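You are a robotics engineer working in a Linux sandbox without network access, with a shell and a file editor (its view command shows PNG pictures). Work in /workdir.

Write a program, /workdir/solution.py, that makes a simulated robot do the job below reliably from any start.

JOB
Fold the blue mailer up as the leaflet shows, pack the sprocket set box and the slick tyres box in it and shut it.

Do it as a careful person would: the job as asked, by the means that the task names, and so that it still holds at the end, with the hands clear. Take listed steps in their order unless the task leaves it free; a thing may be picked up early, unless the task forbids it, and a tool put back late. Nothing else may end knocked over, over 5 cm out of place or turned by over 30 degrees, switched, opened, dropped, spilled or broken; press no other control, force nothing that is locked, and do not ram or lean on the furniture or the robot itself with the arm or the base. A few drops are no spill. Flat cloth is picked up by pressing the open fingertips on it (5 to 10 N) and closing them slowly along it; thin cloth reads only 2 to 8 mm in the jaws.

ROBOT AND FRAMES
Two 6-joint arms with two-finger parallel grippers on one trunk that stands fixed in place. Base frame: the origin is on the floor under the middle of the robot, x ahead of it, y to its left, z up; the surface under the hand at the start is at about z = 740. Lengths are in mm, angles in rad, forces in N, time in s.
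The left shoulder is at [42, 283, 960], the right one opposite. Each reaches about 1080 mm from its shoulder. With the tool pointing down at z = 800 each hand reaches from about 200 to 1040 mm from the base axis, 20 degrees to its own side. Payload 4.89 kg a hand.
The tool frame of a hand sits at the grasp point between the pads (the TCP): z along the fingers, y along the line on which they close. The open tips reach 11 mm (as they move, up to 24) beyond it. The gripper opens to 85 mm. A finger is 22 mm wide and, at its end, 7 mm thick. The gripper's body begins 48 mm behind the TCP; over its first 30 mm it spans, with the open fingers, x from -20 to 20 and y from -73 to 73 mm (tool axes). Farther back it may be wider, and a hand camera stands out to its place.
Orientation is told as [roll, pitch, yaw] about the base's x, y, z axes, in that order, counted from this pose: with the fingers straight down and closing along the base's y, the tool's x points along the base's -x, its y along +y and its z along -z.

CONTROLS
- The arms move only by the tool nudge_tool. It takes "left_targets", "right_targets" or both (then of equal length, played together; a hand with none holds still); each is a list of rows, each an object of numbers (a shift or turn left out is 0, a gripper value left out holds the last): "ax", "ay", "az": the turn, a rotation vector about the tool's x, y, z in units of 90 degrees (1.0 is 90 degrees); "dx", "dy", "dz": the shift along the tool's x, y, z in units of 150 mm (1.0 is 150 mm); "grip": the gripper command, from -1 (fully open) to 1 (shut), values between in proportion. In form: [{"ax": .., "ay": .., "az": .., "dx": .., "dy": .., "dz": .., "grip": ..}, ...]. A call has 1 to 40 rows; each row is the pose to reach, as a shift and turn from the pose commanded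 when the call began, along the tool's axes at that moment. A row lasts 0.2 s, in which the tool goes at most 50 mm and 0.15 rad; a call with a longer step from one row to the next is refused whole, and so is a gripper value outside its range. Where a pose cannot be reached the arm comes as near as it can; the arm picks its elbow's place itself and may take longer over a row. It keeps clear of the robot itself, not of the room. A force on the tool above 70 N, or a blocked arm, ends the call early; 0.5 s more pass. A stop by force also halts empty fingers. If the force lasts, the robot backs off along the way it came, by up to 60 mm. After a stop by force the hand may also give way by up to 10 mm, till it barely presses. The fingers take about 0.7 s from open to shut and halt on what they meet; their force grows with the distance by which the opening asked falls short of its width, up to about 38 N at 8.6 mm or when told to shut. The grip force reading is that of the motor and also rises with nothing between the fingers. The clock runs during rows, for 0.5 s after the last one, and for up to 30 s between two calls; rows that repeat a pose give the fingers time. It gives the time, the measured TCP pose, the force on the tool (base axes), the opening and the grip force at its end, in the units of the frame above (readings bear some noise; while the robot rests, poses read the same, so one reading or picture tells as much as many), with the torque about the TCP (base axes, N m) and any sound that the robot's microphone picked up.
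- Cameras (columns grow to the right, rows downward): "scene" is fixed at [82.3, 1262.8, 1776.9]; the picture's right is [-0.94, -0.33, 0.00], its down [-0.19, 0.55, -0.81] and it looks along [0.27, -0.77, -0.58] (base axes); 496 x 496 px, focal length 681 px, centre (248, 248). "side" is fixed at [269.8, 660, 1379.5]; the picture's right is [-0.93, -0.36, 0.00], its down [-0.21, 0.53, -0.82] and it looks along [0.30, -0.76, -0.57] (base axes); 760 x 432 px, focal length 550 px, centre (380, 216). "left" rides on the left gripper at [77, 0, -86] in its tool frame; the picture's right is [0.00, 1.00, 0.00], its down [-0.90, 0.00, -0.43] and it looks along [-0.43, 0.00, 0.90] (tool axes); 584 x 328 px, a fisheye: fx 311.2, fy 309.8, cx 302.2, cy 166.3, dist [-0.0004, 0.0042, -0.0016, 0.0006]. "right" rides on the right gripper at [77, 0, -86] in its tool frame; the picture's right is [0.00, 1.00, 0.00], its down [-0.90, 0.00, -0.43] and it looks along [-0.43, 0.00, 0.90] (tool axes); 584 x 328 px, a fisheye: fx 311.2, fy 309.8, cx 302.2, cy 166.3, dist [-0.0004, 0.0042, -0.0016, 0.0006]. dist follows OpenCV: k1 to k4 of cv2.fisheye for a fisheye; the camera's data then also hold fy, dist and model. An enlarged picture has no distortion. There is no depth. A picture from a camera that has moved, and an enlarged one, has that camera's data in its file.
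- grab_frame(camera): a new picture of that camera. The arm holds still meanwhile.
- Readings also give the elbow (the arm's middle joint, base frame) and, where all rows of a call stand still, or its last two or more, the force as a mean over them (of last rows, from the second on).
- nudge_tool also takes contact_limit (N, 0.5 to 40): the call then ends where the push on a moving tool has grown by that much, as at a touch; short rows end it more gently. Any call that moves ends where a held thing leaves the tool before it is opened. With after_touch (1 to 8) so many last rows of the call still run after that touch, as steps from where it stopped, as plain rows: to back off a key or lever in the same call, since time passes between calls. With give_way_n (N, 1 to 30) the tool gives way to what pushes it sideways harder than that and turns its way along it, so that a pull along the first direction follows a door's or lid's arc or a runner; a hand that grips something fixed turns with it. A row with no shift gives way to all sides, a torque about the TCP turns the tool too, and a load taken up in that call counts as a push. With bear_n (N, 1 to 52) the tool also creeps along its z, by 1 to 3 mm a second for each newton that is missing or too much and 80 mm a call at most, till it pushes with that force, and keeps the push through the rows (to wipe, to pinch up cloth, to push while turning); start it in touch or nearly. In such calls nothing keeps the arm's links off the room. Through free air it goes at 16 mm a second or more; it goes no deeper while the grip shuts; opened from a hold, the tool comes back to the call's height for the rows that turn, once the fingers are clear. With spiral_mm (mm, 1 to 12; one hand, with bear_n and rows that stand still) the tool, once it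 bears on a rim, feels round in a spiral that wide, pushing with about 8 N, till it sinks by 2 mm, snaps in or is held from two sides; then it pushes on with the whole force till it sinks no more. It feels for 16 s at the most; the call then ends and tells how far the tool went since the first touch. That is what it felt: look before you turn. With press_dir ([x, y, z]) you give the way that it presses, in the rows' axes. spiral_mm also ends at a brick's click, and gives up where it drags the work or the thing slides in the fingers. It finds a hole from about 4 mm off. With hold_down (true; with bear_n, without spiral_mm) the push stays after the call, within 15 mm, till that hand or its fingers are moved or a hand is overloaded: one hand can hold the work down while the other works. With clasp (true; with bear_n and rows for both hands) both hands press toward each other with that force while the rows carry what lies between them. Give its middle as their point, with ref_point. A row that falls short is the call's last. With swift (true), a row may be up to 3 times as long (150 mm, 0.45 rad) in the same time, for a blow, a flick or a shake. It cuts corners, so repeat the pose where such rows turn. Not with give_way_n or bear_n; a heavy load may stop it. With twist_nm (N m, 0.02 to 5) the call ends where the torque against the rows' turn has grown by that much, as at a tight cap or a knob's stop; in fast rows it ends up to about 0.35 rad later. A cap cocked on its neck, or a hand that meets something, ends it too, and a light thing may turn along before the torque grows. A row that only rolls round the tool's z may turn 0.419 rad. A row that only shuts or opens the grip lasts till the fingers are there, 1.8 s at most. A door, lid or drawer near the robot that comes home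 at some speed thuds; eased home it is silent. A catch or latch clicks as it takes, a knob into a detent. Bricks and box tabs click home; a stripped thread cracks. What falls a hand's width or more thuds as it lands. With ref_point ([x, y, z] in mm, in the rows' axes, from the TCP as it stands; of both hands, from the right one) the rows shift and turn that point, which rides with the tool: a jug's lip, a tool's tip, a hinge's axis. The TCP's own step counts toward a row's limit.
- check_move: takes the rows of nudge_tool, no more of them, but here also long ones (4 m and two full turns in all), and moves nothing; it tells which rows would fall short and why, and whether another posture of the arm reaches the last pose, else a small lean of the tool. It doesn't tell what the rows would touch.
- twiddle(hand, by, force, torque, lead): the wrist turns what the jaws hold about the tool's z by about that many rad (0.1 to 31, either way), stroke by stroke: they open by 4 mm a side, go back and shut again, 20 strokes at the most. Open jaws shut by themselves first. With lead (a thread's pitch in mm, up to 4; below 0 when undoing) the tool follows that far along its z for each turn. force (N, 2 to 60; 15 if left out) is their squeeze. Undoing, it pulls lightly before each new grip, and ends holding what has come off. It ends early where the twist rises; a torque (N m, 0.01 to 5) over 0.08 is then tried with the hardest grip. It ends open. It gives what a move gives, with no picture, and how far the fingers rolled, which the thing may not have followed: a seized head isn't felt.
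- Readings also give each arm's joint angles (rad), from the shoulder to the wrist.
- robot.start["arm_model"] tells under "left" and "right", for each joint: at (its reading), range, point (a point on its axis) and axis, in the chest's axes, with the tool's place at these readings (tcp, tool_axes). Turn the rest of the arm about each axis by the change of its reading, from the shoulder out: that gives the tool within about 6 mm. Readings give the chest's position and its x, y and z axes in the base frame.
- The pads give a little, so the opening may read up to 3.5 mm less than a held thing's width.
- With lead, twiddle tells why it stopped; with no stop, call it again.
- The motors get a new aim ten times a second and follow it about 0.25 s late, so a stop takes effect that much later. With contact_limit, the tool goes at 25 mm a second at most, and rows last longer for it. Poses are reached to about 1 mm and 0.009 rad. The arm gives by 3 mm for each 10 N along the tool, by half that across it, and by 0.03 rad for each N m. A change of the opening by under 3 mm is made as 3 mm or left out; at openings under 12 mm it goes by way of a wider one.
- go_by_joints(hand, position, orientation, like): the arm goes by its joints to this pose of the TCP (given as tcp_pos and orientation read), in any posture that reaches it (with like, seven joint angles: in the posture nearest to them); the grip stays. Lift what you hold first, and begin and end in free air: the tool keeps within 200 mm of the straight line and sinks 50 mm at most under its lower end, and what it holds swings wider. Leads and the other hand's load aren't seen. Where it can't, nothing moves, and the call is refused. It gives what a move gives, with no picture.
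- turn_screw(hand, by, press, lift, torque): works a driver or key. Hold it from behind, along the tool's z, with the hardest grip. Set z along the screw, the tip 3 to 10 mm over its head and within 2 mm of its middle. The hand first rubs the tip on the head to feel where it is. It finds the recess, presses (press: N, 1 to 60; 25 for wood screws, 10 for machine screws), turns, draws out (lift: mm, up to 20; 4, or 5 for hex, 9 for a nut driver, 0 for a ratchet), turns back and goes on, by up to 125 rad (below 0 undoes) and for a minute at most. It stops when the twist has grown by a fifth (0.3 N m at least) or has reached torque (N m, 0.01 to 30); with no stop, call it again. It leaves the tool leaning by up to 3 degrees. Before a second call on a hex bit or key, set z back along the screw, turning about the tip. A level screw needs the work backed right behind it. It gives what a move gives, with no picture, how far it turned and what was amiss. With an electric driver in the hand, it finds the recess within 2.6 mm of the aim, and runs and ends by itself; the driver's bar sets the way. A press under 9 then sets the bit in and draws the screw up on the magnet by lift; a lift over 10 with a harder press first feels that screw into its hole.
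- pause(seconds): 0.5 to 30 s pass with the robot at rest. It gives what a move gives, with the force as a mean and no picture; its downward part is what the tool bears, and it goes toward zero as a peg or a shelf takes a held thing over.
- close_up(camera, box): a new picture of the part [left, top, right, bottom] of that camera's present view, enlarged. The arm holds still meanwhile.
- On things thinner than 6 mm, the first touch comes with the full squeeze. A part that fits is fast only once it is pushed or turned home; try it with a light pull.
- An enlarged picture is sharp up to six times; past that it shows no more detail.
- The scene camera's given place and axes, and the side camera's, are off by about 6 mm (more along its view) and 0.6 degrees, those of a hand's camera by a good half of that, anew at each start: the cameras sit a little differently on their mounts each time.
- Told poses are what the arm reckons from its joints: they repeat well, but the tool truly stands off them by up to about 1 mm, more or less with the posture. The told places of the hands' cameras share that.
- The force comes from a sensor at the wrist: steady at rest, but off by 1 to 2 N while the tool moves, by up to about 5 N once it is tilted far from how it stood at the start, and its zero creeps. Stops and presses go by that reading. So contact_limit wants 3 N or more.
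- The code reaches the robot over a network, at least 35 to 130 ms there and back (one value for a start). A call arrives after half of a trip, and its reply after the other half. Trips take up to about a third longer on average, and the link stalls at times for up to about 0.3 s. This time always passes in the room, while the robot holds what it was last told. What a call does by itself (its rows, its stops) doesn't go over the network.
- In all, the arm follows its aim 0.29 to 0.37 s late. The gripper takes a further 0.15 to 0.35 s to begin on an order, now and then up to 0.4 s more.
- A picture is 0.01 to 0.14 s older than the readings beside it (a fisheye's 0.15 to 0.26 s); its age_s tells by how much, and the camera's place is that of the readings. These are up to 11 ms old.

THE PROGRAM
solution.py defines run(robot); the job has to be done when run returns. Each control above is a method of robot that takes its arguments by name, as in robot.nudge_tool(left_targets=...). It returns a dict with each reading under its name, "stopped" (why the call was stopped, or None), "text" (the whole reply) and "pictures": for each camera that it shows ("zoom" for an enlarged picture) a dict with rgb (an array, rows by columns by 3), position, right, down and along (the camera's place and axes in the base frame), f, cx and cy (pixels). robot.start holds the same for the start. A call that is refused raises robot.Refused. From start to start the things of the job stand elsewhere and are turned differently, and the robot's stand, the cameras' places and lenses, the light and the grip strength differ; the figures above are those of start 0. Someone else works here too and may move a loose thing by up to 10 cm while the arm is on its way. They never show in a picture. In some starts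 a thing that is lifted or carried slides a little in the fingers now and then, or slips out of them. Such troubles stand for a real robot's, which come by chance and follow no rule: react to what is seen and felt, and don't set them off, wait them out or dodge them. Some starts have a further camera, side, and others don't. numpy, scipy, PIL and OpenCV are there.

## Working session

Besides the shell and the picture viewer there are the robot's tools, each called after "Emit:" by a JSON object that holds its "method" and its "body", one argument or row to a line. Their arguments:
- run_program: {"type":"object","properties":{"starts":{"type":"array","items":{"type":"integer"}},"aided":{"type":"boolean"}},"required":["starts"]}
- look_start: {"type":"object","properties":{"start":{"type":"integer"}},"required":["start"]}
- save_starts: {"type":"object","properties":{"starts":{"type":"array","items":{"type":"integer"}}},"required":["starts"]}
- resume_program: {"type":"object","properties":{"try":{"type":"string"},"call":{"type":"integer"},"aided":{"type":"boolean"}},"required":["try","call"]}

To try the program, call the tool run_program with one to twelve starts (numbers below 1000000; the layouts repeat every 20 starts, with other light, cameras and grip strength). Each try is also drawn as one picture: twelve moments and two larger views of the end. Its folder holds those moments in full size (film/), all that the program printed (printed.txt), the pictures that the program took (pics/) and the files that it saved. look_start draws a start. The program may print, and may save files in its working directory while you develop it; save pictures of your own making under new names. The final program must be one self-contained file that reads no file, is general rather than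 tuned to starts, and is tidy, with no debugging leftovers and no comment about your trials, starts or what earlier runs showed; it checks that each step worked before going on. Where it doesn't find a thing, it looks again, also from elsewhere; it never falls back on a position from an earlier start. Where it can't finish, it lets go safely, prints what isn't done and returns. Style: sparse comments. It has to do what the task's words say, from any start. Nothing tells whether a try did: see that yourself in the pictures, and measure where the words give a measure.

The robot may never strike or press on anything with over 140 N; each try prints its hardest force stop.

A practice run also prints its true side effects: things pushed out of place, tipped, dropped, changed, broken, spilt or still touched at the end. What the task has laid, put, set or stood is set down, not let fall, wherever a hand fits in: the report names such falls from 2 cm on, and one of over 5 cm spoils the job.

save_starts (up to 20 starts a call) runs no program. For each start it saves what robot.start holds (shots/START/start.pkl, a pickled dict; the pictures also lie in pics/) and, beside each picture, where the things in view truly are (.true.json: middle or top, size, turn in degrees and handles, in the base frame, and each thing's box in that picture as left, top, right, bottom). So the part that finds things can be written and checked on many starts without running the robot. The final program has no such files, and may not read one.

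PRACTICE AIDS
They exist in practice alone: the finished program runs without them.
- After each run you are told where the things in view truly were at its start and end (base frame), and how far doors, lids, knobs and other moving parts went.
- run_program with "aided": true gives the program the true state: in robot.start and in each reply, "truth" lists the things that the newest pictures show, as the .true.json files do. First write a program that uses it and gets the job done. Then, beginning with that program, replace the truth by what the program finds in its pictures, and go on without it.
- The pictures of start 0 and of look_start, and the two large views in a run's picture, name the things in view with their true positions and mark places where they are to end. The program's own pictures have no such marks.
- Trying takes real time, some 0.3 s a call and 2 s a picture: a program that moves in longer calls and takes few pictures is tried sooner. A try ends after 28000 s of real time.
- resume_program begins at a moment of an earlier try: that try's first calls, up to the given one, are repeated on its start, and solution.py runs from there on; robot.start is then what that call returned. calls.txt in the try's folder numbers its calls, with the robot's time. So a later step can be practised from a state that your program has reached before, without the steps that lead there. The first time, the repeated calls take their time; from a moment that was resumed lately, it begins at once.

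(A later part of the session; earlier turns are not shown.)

View /workdir/tmp/all_scene.png

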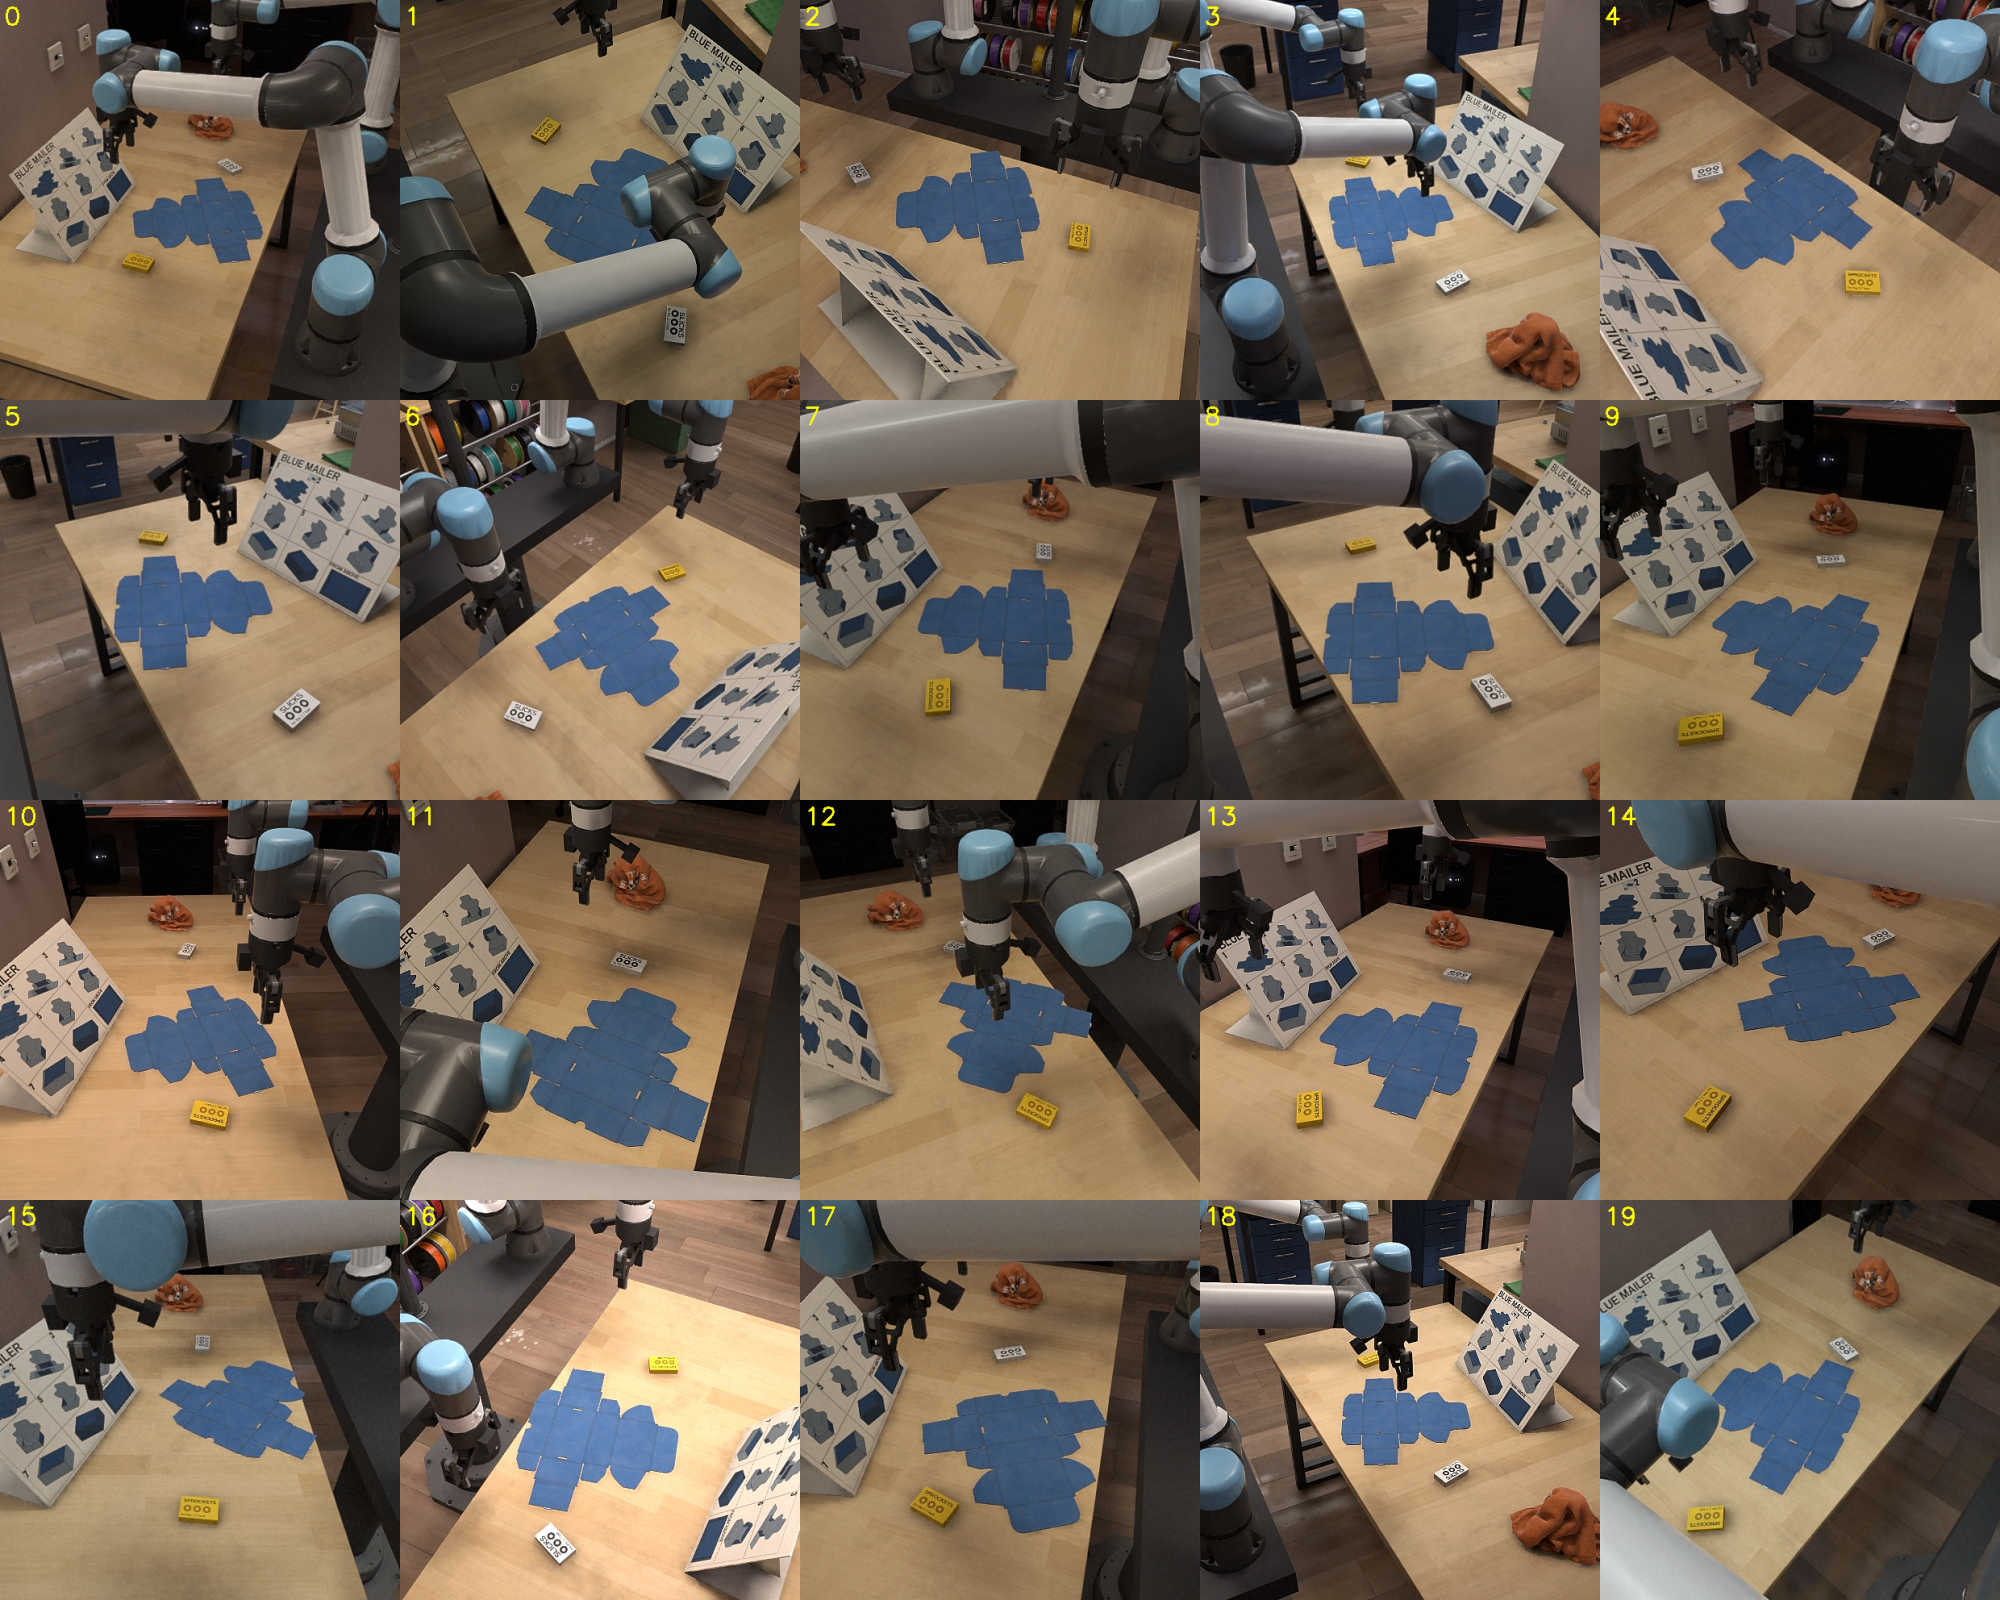

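```bash
cd /workdir; cat > solution.py <<'E'
import numpy as np, cv2, pickle
from scipy.spatial.transform import Rotation as Rot
R0=np.diag([-1.,1.,-1.])
def pose(r,h):
    return np.array(r[h+'_tcp_pos'],float), Rot.from_euler('xyz',r[h+'_orientation']).as_matrix()@R0
def go(robot,r,h,p,R,grip=None):
    p0,Ra=pose(r,h)
    d=Ra.T@(np.array(p)-p0); rv=Rot.from_matrix(Ra.T@R).as_rotvec()
    n=int(max(1,np.ceil(np.linalg.norm(d)/45),np.ceil(np.linalg.norm(rv)/0.14)))
    rows=[]
    for i in range(1,n+1):
        a=d*i/n/150; b=rv*i/n/(np.pi/2)
        row=dict(dx=a[0],dy=a[1],dz=a[2],ax=b[0],ay=b[1],az=b[2])
        if grip is not None: row['grip']=grip
        rows.append(row)
    return robot.nudge_tool(**{h+'_targets':rows})
def run(robot):
    r=robot.start
    print(r['truth'] if 'truth' in r else None)
    print([m for m in dir(robot) if not m.startswith('__')])
    z=robot.close_up(camera='scene',box=[310,60,496,260])
    r=go(robot,r,'left',[560,200,1000],Rot.from_euler('y',-1.3).as_matrix()@R0)
    print(r['text'], list(r['pictures']))
    z=robot.grab_frame(camera='left')
    print(z['text'], list(z))
E
```

```text
(no output)
```

Emit:
{"method": "look_start", "body": {
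  "start": 3
}}

```text
time_s: 0.0
left_tcp_pos: [524.9, 333.7, 1000.0]
left_orientation: [0.0, 0.0, 0.0]
left_ft_force: [0.0, 0.0, 0.0]
left_torque: [0.0, 0.0, 0.0]
left_finger_gap: 85.2
left_finger_force: 0.1
left_joint angles: [-0.103, -0.028, 0.0, 1.97, 1.944, 1.571, -0.105]
left_elbow: [48.9, 412.0, 1384.9]
right_tcp_pos: [538.0, -156.9, 1004.8]
right_orientation: [0.0, 0.0, 0.0]
right_ft_force: [0.0, 0.0, 0.0]
right_torque: [0.0, 0.0, 0.0]
right_finger_gap: 85.2
right_finger_force: 0.0
right_joint angles: [0.255, 0.143, 0.0, 1.777, 1.918, 1.571, 0.255]
right_elbow: [117.0, -398.0, 1381.0]
chest position: [0.1, -0.0, 960.0]
chest axes: [[1.0, -0.0004, 0.0], [0.0004, 1.0, 0.0], [0.0, 0.0, 1.0]]
pictures: runs/002_start3/pics/000_scene.png, runs/002_start3/pics/000_right.png, runs/002_start3/pics/000_left.png, runs/002_start3/pics/000_side.png
```

```bash
cd /workdir; cat > solution.py <<'E'
import numpy as np, cv2, pickle
from scipy.spatial.transform import Rotation as Rot
R0=np.diag([-1.,1.,-1.])
def pose(r,h):
    return np.array(r[h+'_tcp_pos'],float), Rot.from_euler('xyz',r[h+'_orientation']).as_matrix()@R0
def go(robot,r,h,p,R,grip=None):
    p0,Ra=pose(r,h)
    d=Ra.T@(np.array(p)-p0); rv=Rot.from_matrix(Ra.T@R).as_rotvec()
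    n=int(max(1,np.ceil(np.linalg.norm(d)/45),np.ceil(np.linalg.norm(rv)/0.14)))
    rows=[]
    for i in range(1,n+1):
        a=d*i/n/150; b=rv*i/n/(np.pi/2)
        row=dict(dx=a[0],dy=a[1],dz=a[2],ax=b[0],ay=b[1],az=b[2])
        if grip is not None: row['grip']=grip
        rows.append(row)
    return robot.nudge_tool(**{h+'_targets':rows})
def run(robot):
    r=robot.start
    print(r['truth'] if 'truth' in r else None)
    print([m for m in dir(robot) if not m.startswith('__')])
    r=go(robot,r,'right',[450,-350,1050],R0)
    print(r['text'], list(r['pictures']))
    z=robot.close_up(camera='scene',box=[310,100,470,290])
    r=go(robot,r,'left',[640,30,1000],Rot.from_euler('y',-0.6).as_matrix()@R0)
    print(r['text'], list(r['pictures']))
    z=robot.grab_frame(camera='left')
    print(z['text'], list(z))
    z=robot.close_up(camera='left',box=[150,0,450,300])
    r=go(robot,r,'left',[540,50,1100],Rot.from_euler('y',0.44).as_matrix()@R0)
    z=robot.grab_frame(camera='left')
    z=robot.close_up(camera='left',box=[150,0,450,300])
    z=robot.close_up(camera='side',box=[200,100,500,400])
E
```

```text
(no output)
```

Emit:
{"method": "run_program", "body": {
  "starts": [3],
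  "aided": true
}}

```text
start 3: the program ran to its end; ended at 7 s after 9 calls; force stops 0; side effects: none; picture: runs/003_start3/film.png
truly, at the start (base frame, mm): blue mailer middle [460.0, 57.0, 741.0], turned -100.0 degrees; sprocket set box middle [528.0, 359.0, 749.0], turned 138.0 degrees; blue mailer inside top [464.0, 56.0, 743.0], turned -100.0 degrees; slick tyres box middle [587.0, -302.0, 749.0], turned -169.0 degrees; blue mailer left inner wall middle [491.0, 238.0, 741.0], turned to -0.0 degrees (shut 90.0, open 0.0); blue mailer right back ear middle [523.0, -58.0, 741.0], turned to 0.0 degrees (shut 90.0, open 0.0); blue mailer right inner wall middle [429.0, -124.0, 741.0], turned to -0.0 degrees (shut 90.0, open 0.0); blue mailer right lid wing middle [606.0, -64.0, 741.0], turned to 0.0 degrees (shut 90.0, open 0.0); blue mailer right wall top middle [435.0, -91.0, 741.0], turned to -0.0 degrees (shut 90.0, open 0.0); blue mailer left wall top middle [485.0, 205.0, 741.0], turned to -0.0 degrees (shut 90.0, open 0.0); blue mailer right outer wall middle [441.0, -57.0, 741.0], turned to -0.0 degrees (shut 90.0, open 0.0); blue mailer left outer wall middle [479.0, 170.0, 741.0], turned to -0.0 degrees (shut 90.0, open 0.0); blue mailer left back ear middle [558.0, 144.0, 741.0], turned to 0.0 degrees (shut 90.0, open 0.0); blue mailer back wall middle [542.0, 43.0, 741.0], turned to -0.0 degrees (shut 90.0, open 0.0); blue mailer left front ear middle [397.0, 172.0, 741.0], turned to -0.0 degrees (shut 90.0, open 0.0); blue mailer lid middle [622.0, 29.0, 741.0], turned to -0.0 degrees (shut 90.0, open 0.0)
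truly, at the end (base frame, mm): blue mailer middle [460.0, 57.0, 741.0], turned -100.0 degrees; sprocket set box middle [528.0, 359.0, 749.0], turned 138.0 degrees; blue mailer inside top [464.0, 56.0, 743.0], turned -100.0 degrees; slick tyres box middle [587.0, -302.0, 749.0], turned -169.0 degrees; blue mailer back wall middle [542.0, 43.0, 741.0], turned to -0.0 degrees (shut 90.0, open 0.0); blue mailer lid middle [622.0, 29.0, 741.0], turned to -0.0 degrees (shut 90.0, open 0.0); blue mailer left back ear middle [558.0, 144.0, 741.0], turned to 0.0 degrees (shut 90.0, open 0.0); blue mailer right back ear middle [523.0, -58.0, 741.0], turned to 0.0 degrees (shut 90.0, open 0.0); blue mailer left lid wing middle [638.0, 123.0, 741.0], turned to 0.0 degrees (shut 90.0, open 0.0); blue mailer right lid wing middle [606.0, -64.0, 741.0], turned to 0.0 degrees (shut 90.0, open 0.0); blue mailer right inner wall middle [429.0, -124.0, 741.0], turned to -0.0 degrees (shut 90.0, open 0.0); blue mailer left outer wall middle [479.0, 170.0, 741.0], turned to -0.0 degrees (shut 90.0, open 0.0); blue mailer right outer wall middle [441.0, -57.0, 741.0], turned to -0.0 degrees (shut 90.0, open 0.0); blue mailer tuck flap middle [699.0, 16.0, 741.0], turned to -0.0 degrees (shut 90.0, open 0.0); blue mailer front wall middle [379.0, 71.0, 741.0], turned to 0.0 degrees (shut 90.0, open 0.0); blue mailer left wall top middle [485.0, 205.0, 741.0], turned to -0.0 degrees (shut 90.0, open 0.0)
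truly, parts that move: blue mailer left inner wall turns from 90 (shut) to 0 (open) degrees: -0 at the start, -0 to -0 on the way, -0 at the end; blue mailer right back ear turns from 90 (shut) to 0 (open) degrees: 0 at the start, 0 to 0 on the way, 0 at the end; blue mailer right inner wall turns from 90 (shut) to 0 (open) degrees: -0 at the start, -0 to -0 on the way, -0 at the end; blue mailer right lid wing turns from 90 (shut) to 0 (open) degrees: 0 at the start, 0 to 0 on the way, 0 at the end; blue mailer right wall top turns from 90 (shut) to 0 (open) degrees: -0 at the start, -0 to -0 on the way, -0 at the end; blue mailer left wall top turns from 90 (shut) to 0 (open) degrees: -0 at the start, -0 to -0 on the way, -0 at the end; blue mailer right outer wall turns from 90 (shut) to 0 (open) degrees: -0 at the start, -0 to -0 on the way, -0 at the end; blue mailer left outer wall turns from 90 (shut) to 0 (open) degrees: -0 at the start, -0 to -0 on the way, -0 at the end
0, 741.0], 'now': -0.0, 'shut_open': [90.0, 0.0]}, {'name': 'blue mailer left back ear', 'centre': [558.0, 144.0, 741.0], 'handles': [[557.0, 161.0, 741.0]], 'moves': 'turns', 'axis': [0.99, -0.17, 0.0], 'pivot': [556.0, 122.0, 741.0], 'now': 0.0, 'shut_open': [90.0, 0.0]}, {'name': 'blue mailer back wall', 'centre': [542.0, 43.0, 741.0], 'moves': 'turns', 'axis': [-0.17, -0.99, 0.0], 'pivot': [511.0, 48.0, 741.0], 'now': -0.0, 'shut_open': [90.0, 0.0]}, {'name': 'blue mailer left front ear', 'centre': [397.0, 172.0, 741.0], 'handles': [[403.0, 188.0, 741.0]], 'moves': 'turns', 'axis': [0.99, -0.17, 0.0], 'pivot': [391.0, 150.0, 741.0], 'now': -0.0, 'shut_open': [90.0, 0.0]}, {'name': 'blue mailer lid', 'centre': [622.0, 29.0, 741.0], 'moves': 'turns', 'axis': [-0.17, -0.99, 0.0], 'pivot': [573.0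, 38.0, 741.0], 'now': -0.0, 'shut_open': [90.0, 0.0]}]
['Refused', '_answer', '_n', 'start']
time_s: 1.7
left_tcp_pos: [524.9, 333.6, 999.9]
left_orientation: [0.0, 0.0, -0.002]
left_ft_force: [0.0, -0.4, -0.4]
left_torque: [0.05, 0.01, -0.01]
left_finger_gap: 85.2
left_finger_force: 0.0
left_joint angles: [-0.103, -0.028, 0.0, 1.97, 1.944, 1.571, -0.105]
left_elbow: [48.9, 412.0, 1384.9]
right_tcp_pos: [449.8, -350.1, 1049.8]
right_orientation: [0.005, -0.004, 0.0]
right_ft_force: [-0.1, 0.2, 0.0]
right_torque: [-0.03, 0.01, 0.01]
right_finger_gap: 85.2
right_finger_force: 0.1
right_joint angles: [-0.171, -0.267, 0.0, 2.04, 1.775, 1.566, -0.171]
right_elbow: [-49.9, -394.0, 1370.1]
right joints allow a turn about the tool's z of: [3.142, -2.793]
chest position: [0.1, -0.0, 960.0]
chest axes: [[1.0, -0.0001, 0.0], [0.0001, 1.0, 0.0], [0.0, 0.0, 1.0]] []
time_s: 4.1
left_tcp_pos: [640.1, 30.4, 1000.2]
left_orientation: [0.0, -0.597, 0.004]
left_ft_force: [-1.9, -0.2, 1.0]
left_torque: [-0.01, -0.15, 0.02]
left_finger_gap: 85.2
left_finger_force: 0.1
left_joint angles: [0.492, 0.377, 0.0, 1.747, 2.663, 1.841, 0.421]
left_elbow: [195.0, 340.0, 1355.0]
right_tcp_pos: [449.9, -349.9, 1049.9]
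right_orientation: [0.0, 0.0, -0.002]
right_ft_force: [0.6, -0.1, 0.7]
right_torque: [0.01, 0.1, 0.0]
right_finger_gap: 85.2
right_finger_force: 0.2
right_joint angles: [-0.168, -0.265, 0.0, 2.037, 1.772, 1.571, -0.166]
right_elbow: [-49.2, -395.2, 1370.1]
left joints allow a turn about the tool's z of: [3.491, -2.618]
chest position: [0.1, -0.0, 960.0]
chest axes: [[1.0, -0.0001, 0.0], [0.0001, 1.0, 0.0], [0.0, 0.0, 1.0]] []
taken ['stopped', 'text', 'taken', 'truth', 'pictures']
```

```bash
cd /workdir; ls -R runs/003_start3; cat runs/003_start3/calls.txt | cut -c1-300
```

```text
runs/003_start3:
calls.txt
film
film.png
pics
printed.txt
solution.py

runs/003_start3/film:
00_0s.png
01_0s.png
02_0s.png
03_7s.png
04_7s.png
05_7s.png
06_7s.png
07_7s.png
08_7s.png
09_7s.png
10_7s.png
11_7s.png

runs/003_start3/pics:
000_left.json
000_left.png
000_right.json
000_right.png
000_scene.json
000_scene.png
000_side.json
000_side.png
002_zoom.json
002_zoom.png
004_left.json
004_left.png
005_zoom.json
005_zoom.png
008_left.json
008_left.png
009_zoom.json
009_zoom.png
010_zoom.json
010_zoom.png
1 1.7 s nudge_tool
2 1.8 s close_up
3 4.1 s nudge_tool
4 4.2 s grab_frame
5 4.2 s close_up
6 6.6 s nudge_tool
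7 6.7 s grab_frame
8 6.7 s close_up
9 6.8 s close_up
```

View /workdir/runs/003_start3/film.png

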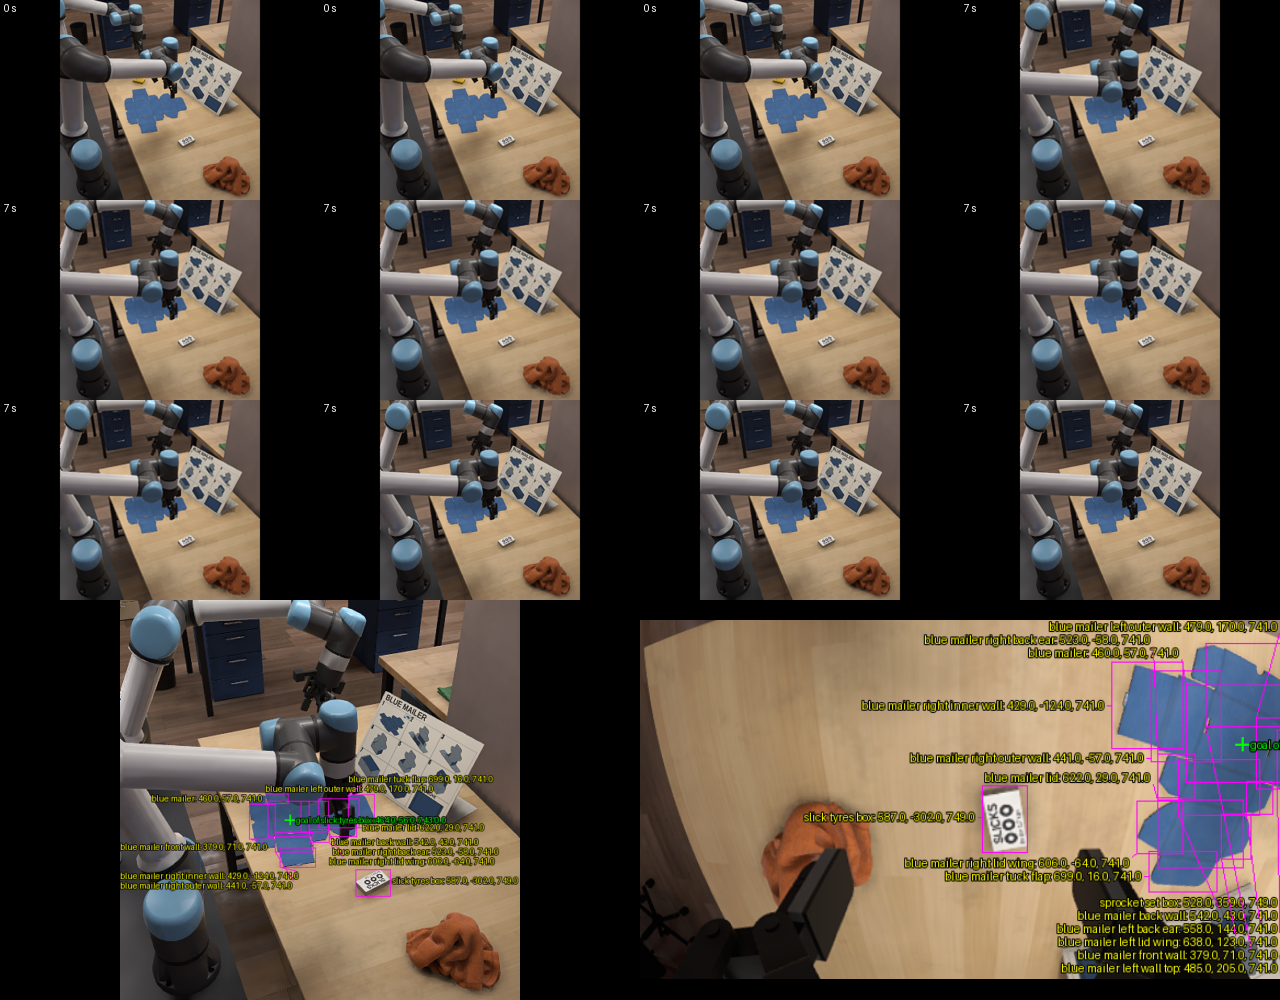

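View /workdir/runs/003_start3/pics/002_zoom.png

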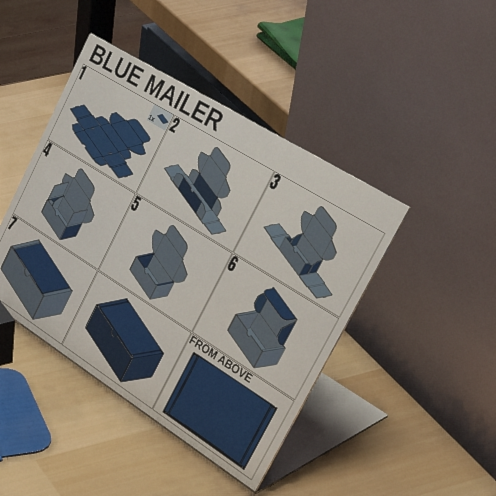

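View /workdir/runs/003_start3/pics/005_zoom.png

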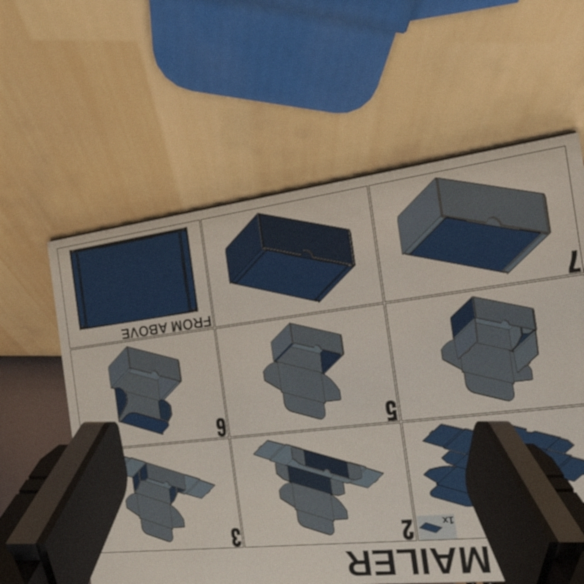

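View /workdir/runs/003_start3/pics/009_zoom.png

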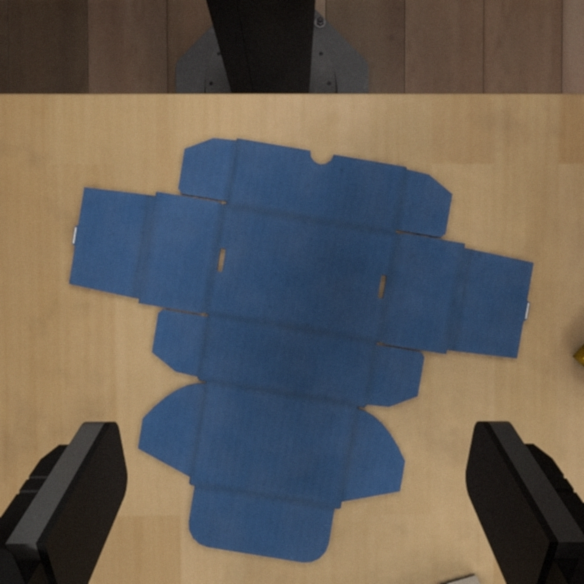

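View /workdir/runs/003_start3/pics/008_left.png

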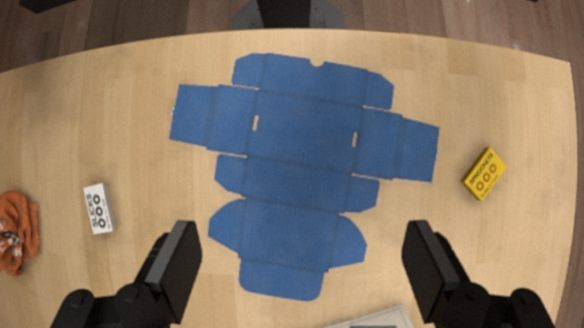

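```bash
cd /workdir; python3 -c "import mujoco" ; pip list 2>/dev/null | head -50; cat > solution.py <<'E'
import numpy as np, cv2, pickle
from scipy.spatial.transform import Rotation as Rot
R0=np.diag([-1.,1.,-1.])
def pose(r,h):
    return np.array(r[h+'_tcp_pos'],float), Rot.from_euler('xyz',r[h+'_orientation']).as_matrix()@R0
def go(robot,r,h,p,R,grip=None):
    p0,Ra=pose(r,h)
    d=Ra.T@(np.array(p)-p0); rv=Rot.from_matrix(Ra.T@R).as_rotvec()
    n=int(max(1,np.ceil(np.linalg.norm(d)/45),np.ceil(np.linalg.norm(rv)/0.14)))
    rows=[]
    for i in list(range(1,n+1))+[n,n,n]:
        a=d*i/n/150; b=rv*i/n/(np.pi/2)
        row=dict(dx=a[0],dy=a[1],dz=a[2],ax=b[0],ay=b[1],az=b[2])
        if grip is not None: row['grip']=grip
        rows.append(row)
    return robot.nudge_tool(**{h+'_targets':rows})
def zoom(robot,cam,P,size):
    pic=robot.grab_frame(camera=cam)['pictures'][cam] if False else LAST[cam]
def run(robot):
    r=robot.start
    r=go(robot,r,'right',[450,-350,1050],R0)
    for b in ([335,120,375,160],[360,135,400,175],[395,155,435,195],[315,150,355,190],[345,168,385,208],[375,188,415,228],[305,180,345,220],[330,205,370,245]):
        z=robot.close_up(camera='scene',box=b)
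    r=go(robot,r,'left',[540,50,1100],Rot.from_euler('y',0.44).as_matrix()@R0)
    z=robot.grab_frame(camera='left')
    for b in ([160,40,320,200],[290,40,450,200],[190,160,390,320]):
        z=robot.close_up(camera='left',box=b)
    pickle.dump(z['truth'],open('truth.pkl','wb'))
E
```

```text
(no output)
```

Emit:
{"method": "run_program", "body": {
  "starts": [3],
  "aided": true
}}

```text
start 3: the program ran to its end; ended at 6 s after 14 calls; force stops 0; side effects: none; picture: runs/004_start3/film.png
truly, at the start (base frame, mm): blue mailer middle [460.0, 57.0, 741.0], turned -100.0 degrees; sprocket set box middle [528.0, 359.0, 749.0], turned 138.0 degrees; blue mailer inside top [464.0, 56.0, 743.0], turned -100.0 degrees; slick tyres box middle [587.0, -302.0, 749.0], turned -169.0 degrees; blue mailer left inner wall middle [491.0, 238.0, 741.0], turned to -0.0 degrees (shut 90.0, open 0.0); blue mailer right back ear middle [523.0, -58.0, 741.0], turned to 0.0 degrees (shut 90.0, open 0.0); blue mailer right inner wall middle [429.0, -124.0, 741.0], turned to -0.0 degrees (shut 90.0, open 0.0); blue mailer right lid wing middle [606.0, -64.0, 741.0], turned to 0.0 degrees (shut 90.0, open 0.0); blue mailer right wall top middle [435.0, -91.0, 741.0], turned to -0.0 degrees (shut 90.0, open 0.0); blue mailer left wall top middle [485.0, 205.0, 741.0], turned to -0.0 degrees (shut 90.0, open 0.0); blue mailer right outer wall middle [441.0, -57.0, 741.0], turned to -0.0 degrees (shut 90.0, open 0.0); blue mailer left outer wall middle [479.0, 170.0, 741.0], turned to -0.0 degrees (shut 90.0, open 0.0); blue mailer left back ear middle [558.0, 144.0, 741.0], turned to 0.0 degrees (shut 90.0, open 0.0); blue mailer back wall middle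 [542.0, 43.0, 741.0], turned to -0.0 degrees (shut 90.0, open 0.0); blue mailer left front ear middle [397.0, 172.0, 741.0], turned to -0.0 degrees (shut 90.0, open 0.0); blue mailer lid middle [622.0, 29.0, 741.0], turned to -0.0 degrees (shut 90.0, open 0.0)
truly, at the end (base frame, mm): blue mailer middle [460.0, 57.0, 741.0], turned -100.0 degrees; sprocket set box middle [528.0, 359.0, 749.0], turned 138.0 degrees; blue mailer inside top [464.0, 56.0, 743.0], turned -100.0 degrees; slick tyres box middle [587.0, -302.0, 749.0], turned -169.0 degrees; blue mailer back wall middle [542.0, 43.0, 741.0], turned to -0.0 degrees (shut 90.0, open 0.0); blue mailer lid middle [622.0, 29.0, 741.0], turned to -0.0 degrees (shut 90.0, open 0.0); blue mailer left back ear middle [558.0, 144.0, 741.0], turned to 0.0 degrees (shut 90.0, open 0.0); blue mailer right back ear middle [523.0, -58.0, 741.0], turned to 0.0 degrees (shut 90.0, open 0.0); blue mailer left lid wing middle [638.0, 123.0, 741.0], turned to 0.0 degrees (shut 90.0, open 0.0); blue mailer right lid wing middle [606.0, -64.0, 741.0], turned to 0.0 degrees (shut 90.0, open 0.0); blue mailer left outer wall middle [479.0, 170.0, 741.0], turned to -0.0 degrees (shut 90.0, open 0.0); blue mailer right inner wall middle [429.0, -124.0, 741.0], turned to -0.0 degrees (shut 90.0, open 0.0); blue mailer right outer wall middle [441.0, -57.0, 741.0], turned to -0.0 degrees (shut 90.0, open 0.0); blue mailer tuck flap middle [699.0, 16.0, 741.0], turned to -0.0 degrees (shut 90.0, open 0.0); blue mailer front wall middle [379.0, 71.0, 741.0], turned to 0.0 degrees (shut 90.0, open 0.0); blue mailer left wall top middle [485.0, 205.0, 741.0], turned to -0.0 degrees (shut 90.0, open 0.0)
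truly, parts that move: blue mailer left inner wall turns from 90 (shut) to 0 (open) degrees: -0 at the start, -0 to -0 on the way, -0 at the end; blue mailer right back ear turns from 90 (shut) to 0 (open) degrees: 0 at the start, 0 to 0 on the way, 0 at the end; blue mailer right inner wall turns from 90 (shut) to 0 (open) degrees: -0 at the start, -0 to -0 on the way, -0 at the end; blue mailer right lid wing turns from 90 (shut) to 0 (open) degrees: 0 at the start, 0 to 0 on the way, 0 at the end; blue mailer right wall top turns from 90 (shut) to 0 (open) degrees: -0 at the start, -0 to -0 on the way, -0 at the end; blue mailer left wall top turns from 90 (shut) to 0 (open) degrees: -0 at the start, -0 to -0 on the way, -0 at the end; blue mailer right outer wall turns from 90 (shut) to 0 (open) degrees: -0 at the start, -0 to -0 on the way, -0 at the end; blue mailer left outer wall turns from 90 (shut) to 0 (open) degrees: -0 at the start, -0 to -0 on the way, -0 at the end
```

```bash
cd /workdir; ls runs/004_start3 runs/004_start3/pics; python3 -c "
import cv2,glob,numpy as np
f=sorted(glob.glob('runs/004_start3/pics/*zoom.png'))
ims=[cv2.resize(cv2.imread(x),(496,496)) for x in f[:8]]
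cv2.imwrite('tmp/leaf.png',np.vstack([np.hstack(ims[:4]),np.hstack(ims[4:])]))
"; which gcc g++ cc clang; python3 -c "import matplotlib; print(matplotlib.__version__)"; python3 -V
```

```text
runs/004_start3:
calls.txt
film
film.png
pics
printed.txt
solution.py
truth.pkl

runs/004_start3/pics:
000_left.json
000_left.png
000_right.json
000_right.png
000_scene.json
000_scene.png
000_side.json
000_side.png
002_zoom.json
002_zoom.png
003_zoom.json
003_zoom.png
004_zoom.json
004_zoom.png
005_zoom.json
005_zoom.png
006_zoom.json
006_zoom.png
007_zoom.json
007_zoom.png
008_zoom.json
008_zoom.png
009_zoom.json
009_zoom.png
012_left.json
012_left.png
013_zoom.json
013_zoom.png
014_zoom.json
014_zoom.png
015_zoom.json
015_zoom.png
Python 3.13.15which: no gcc in (/usr/local/sbin:/usr/local/bin:/usr/sbin:/usr/bin:/sbin:/bin)
which: no g++ in (/usr/local/sbin:/usr/local/bin:/usr/sbin:/usr/bin:/sbin:/bin)
which: no cc in (/usr/local/sbin:/usr/local/bin:/usr/sbin:/usr/bin:/sbin:/bin)
which: no clang in (/usr/local/sbin:/usr/local/bin:/usr/sbin:/usr/bin:/sbin:/bin)
Traceback (most recent call last):
  File "<string>", line 1, in <module>
    import matplotlib; print(matplotlib.__version__)
    ^^^^^^^^^^^^^^^^^
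ModuleNotFoundError: No module named 'matplotlib'
```

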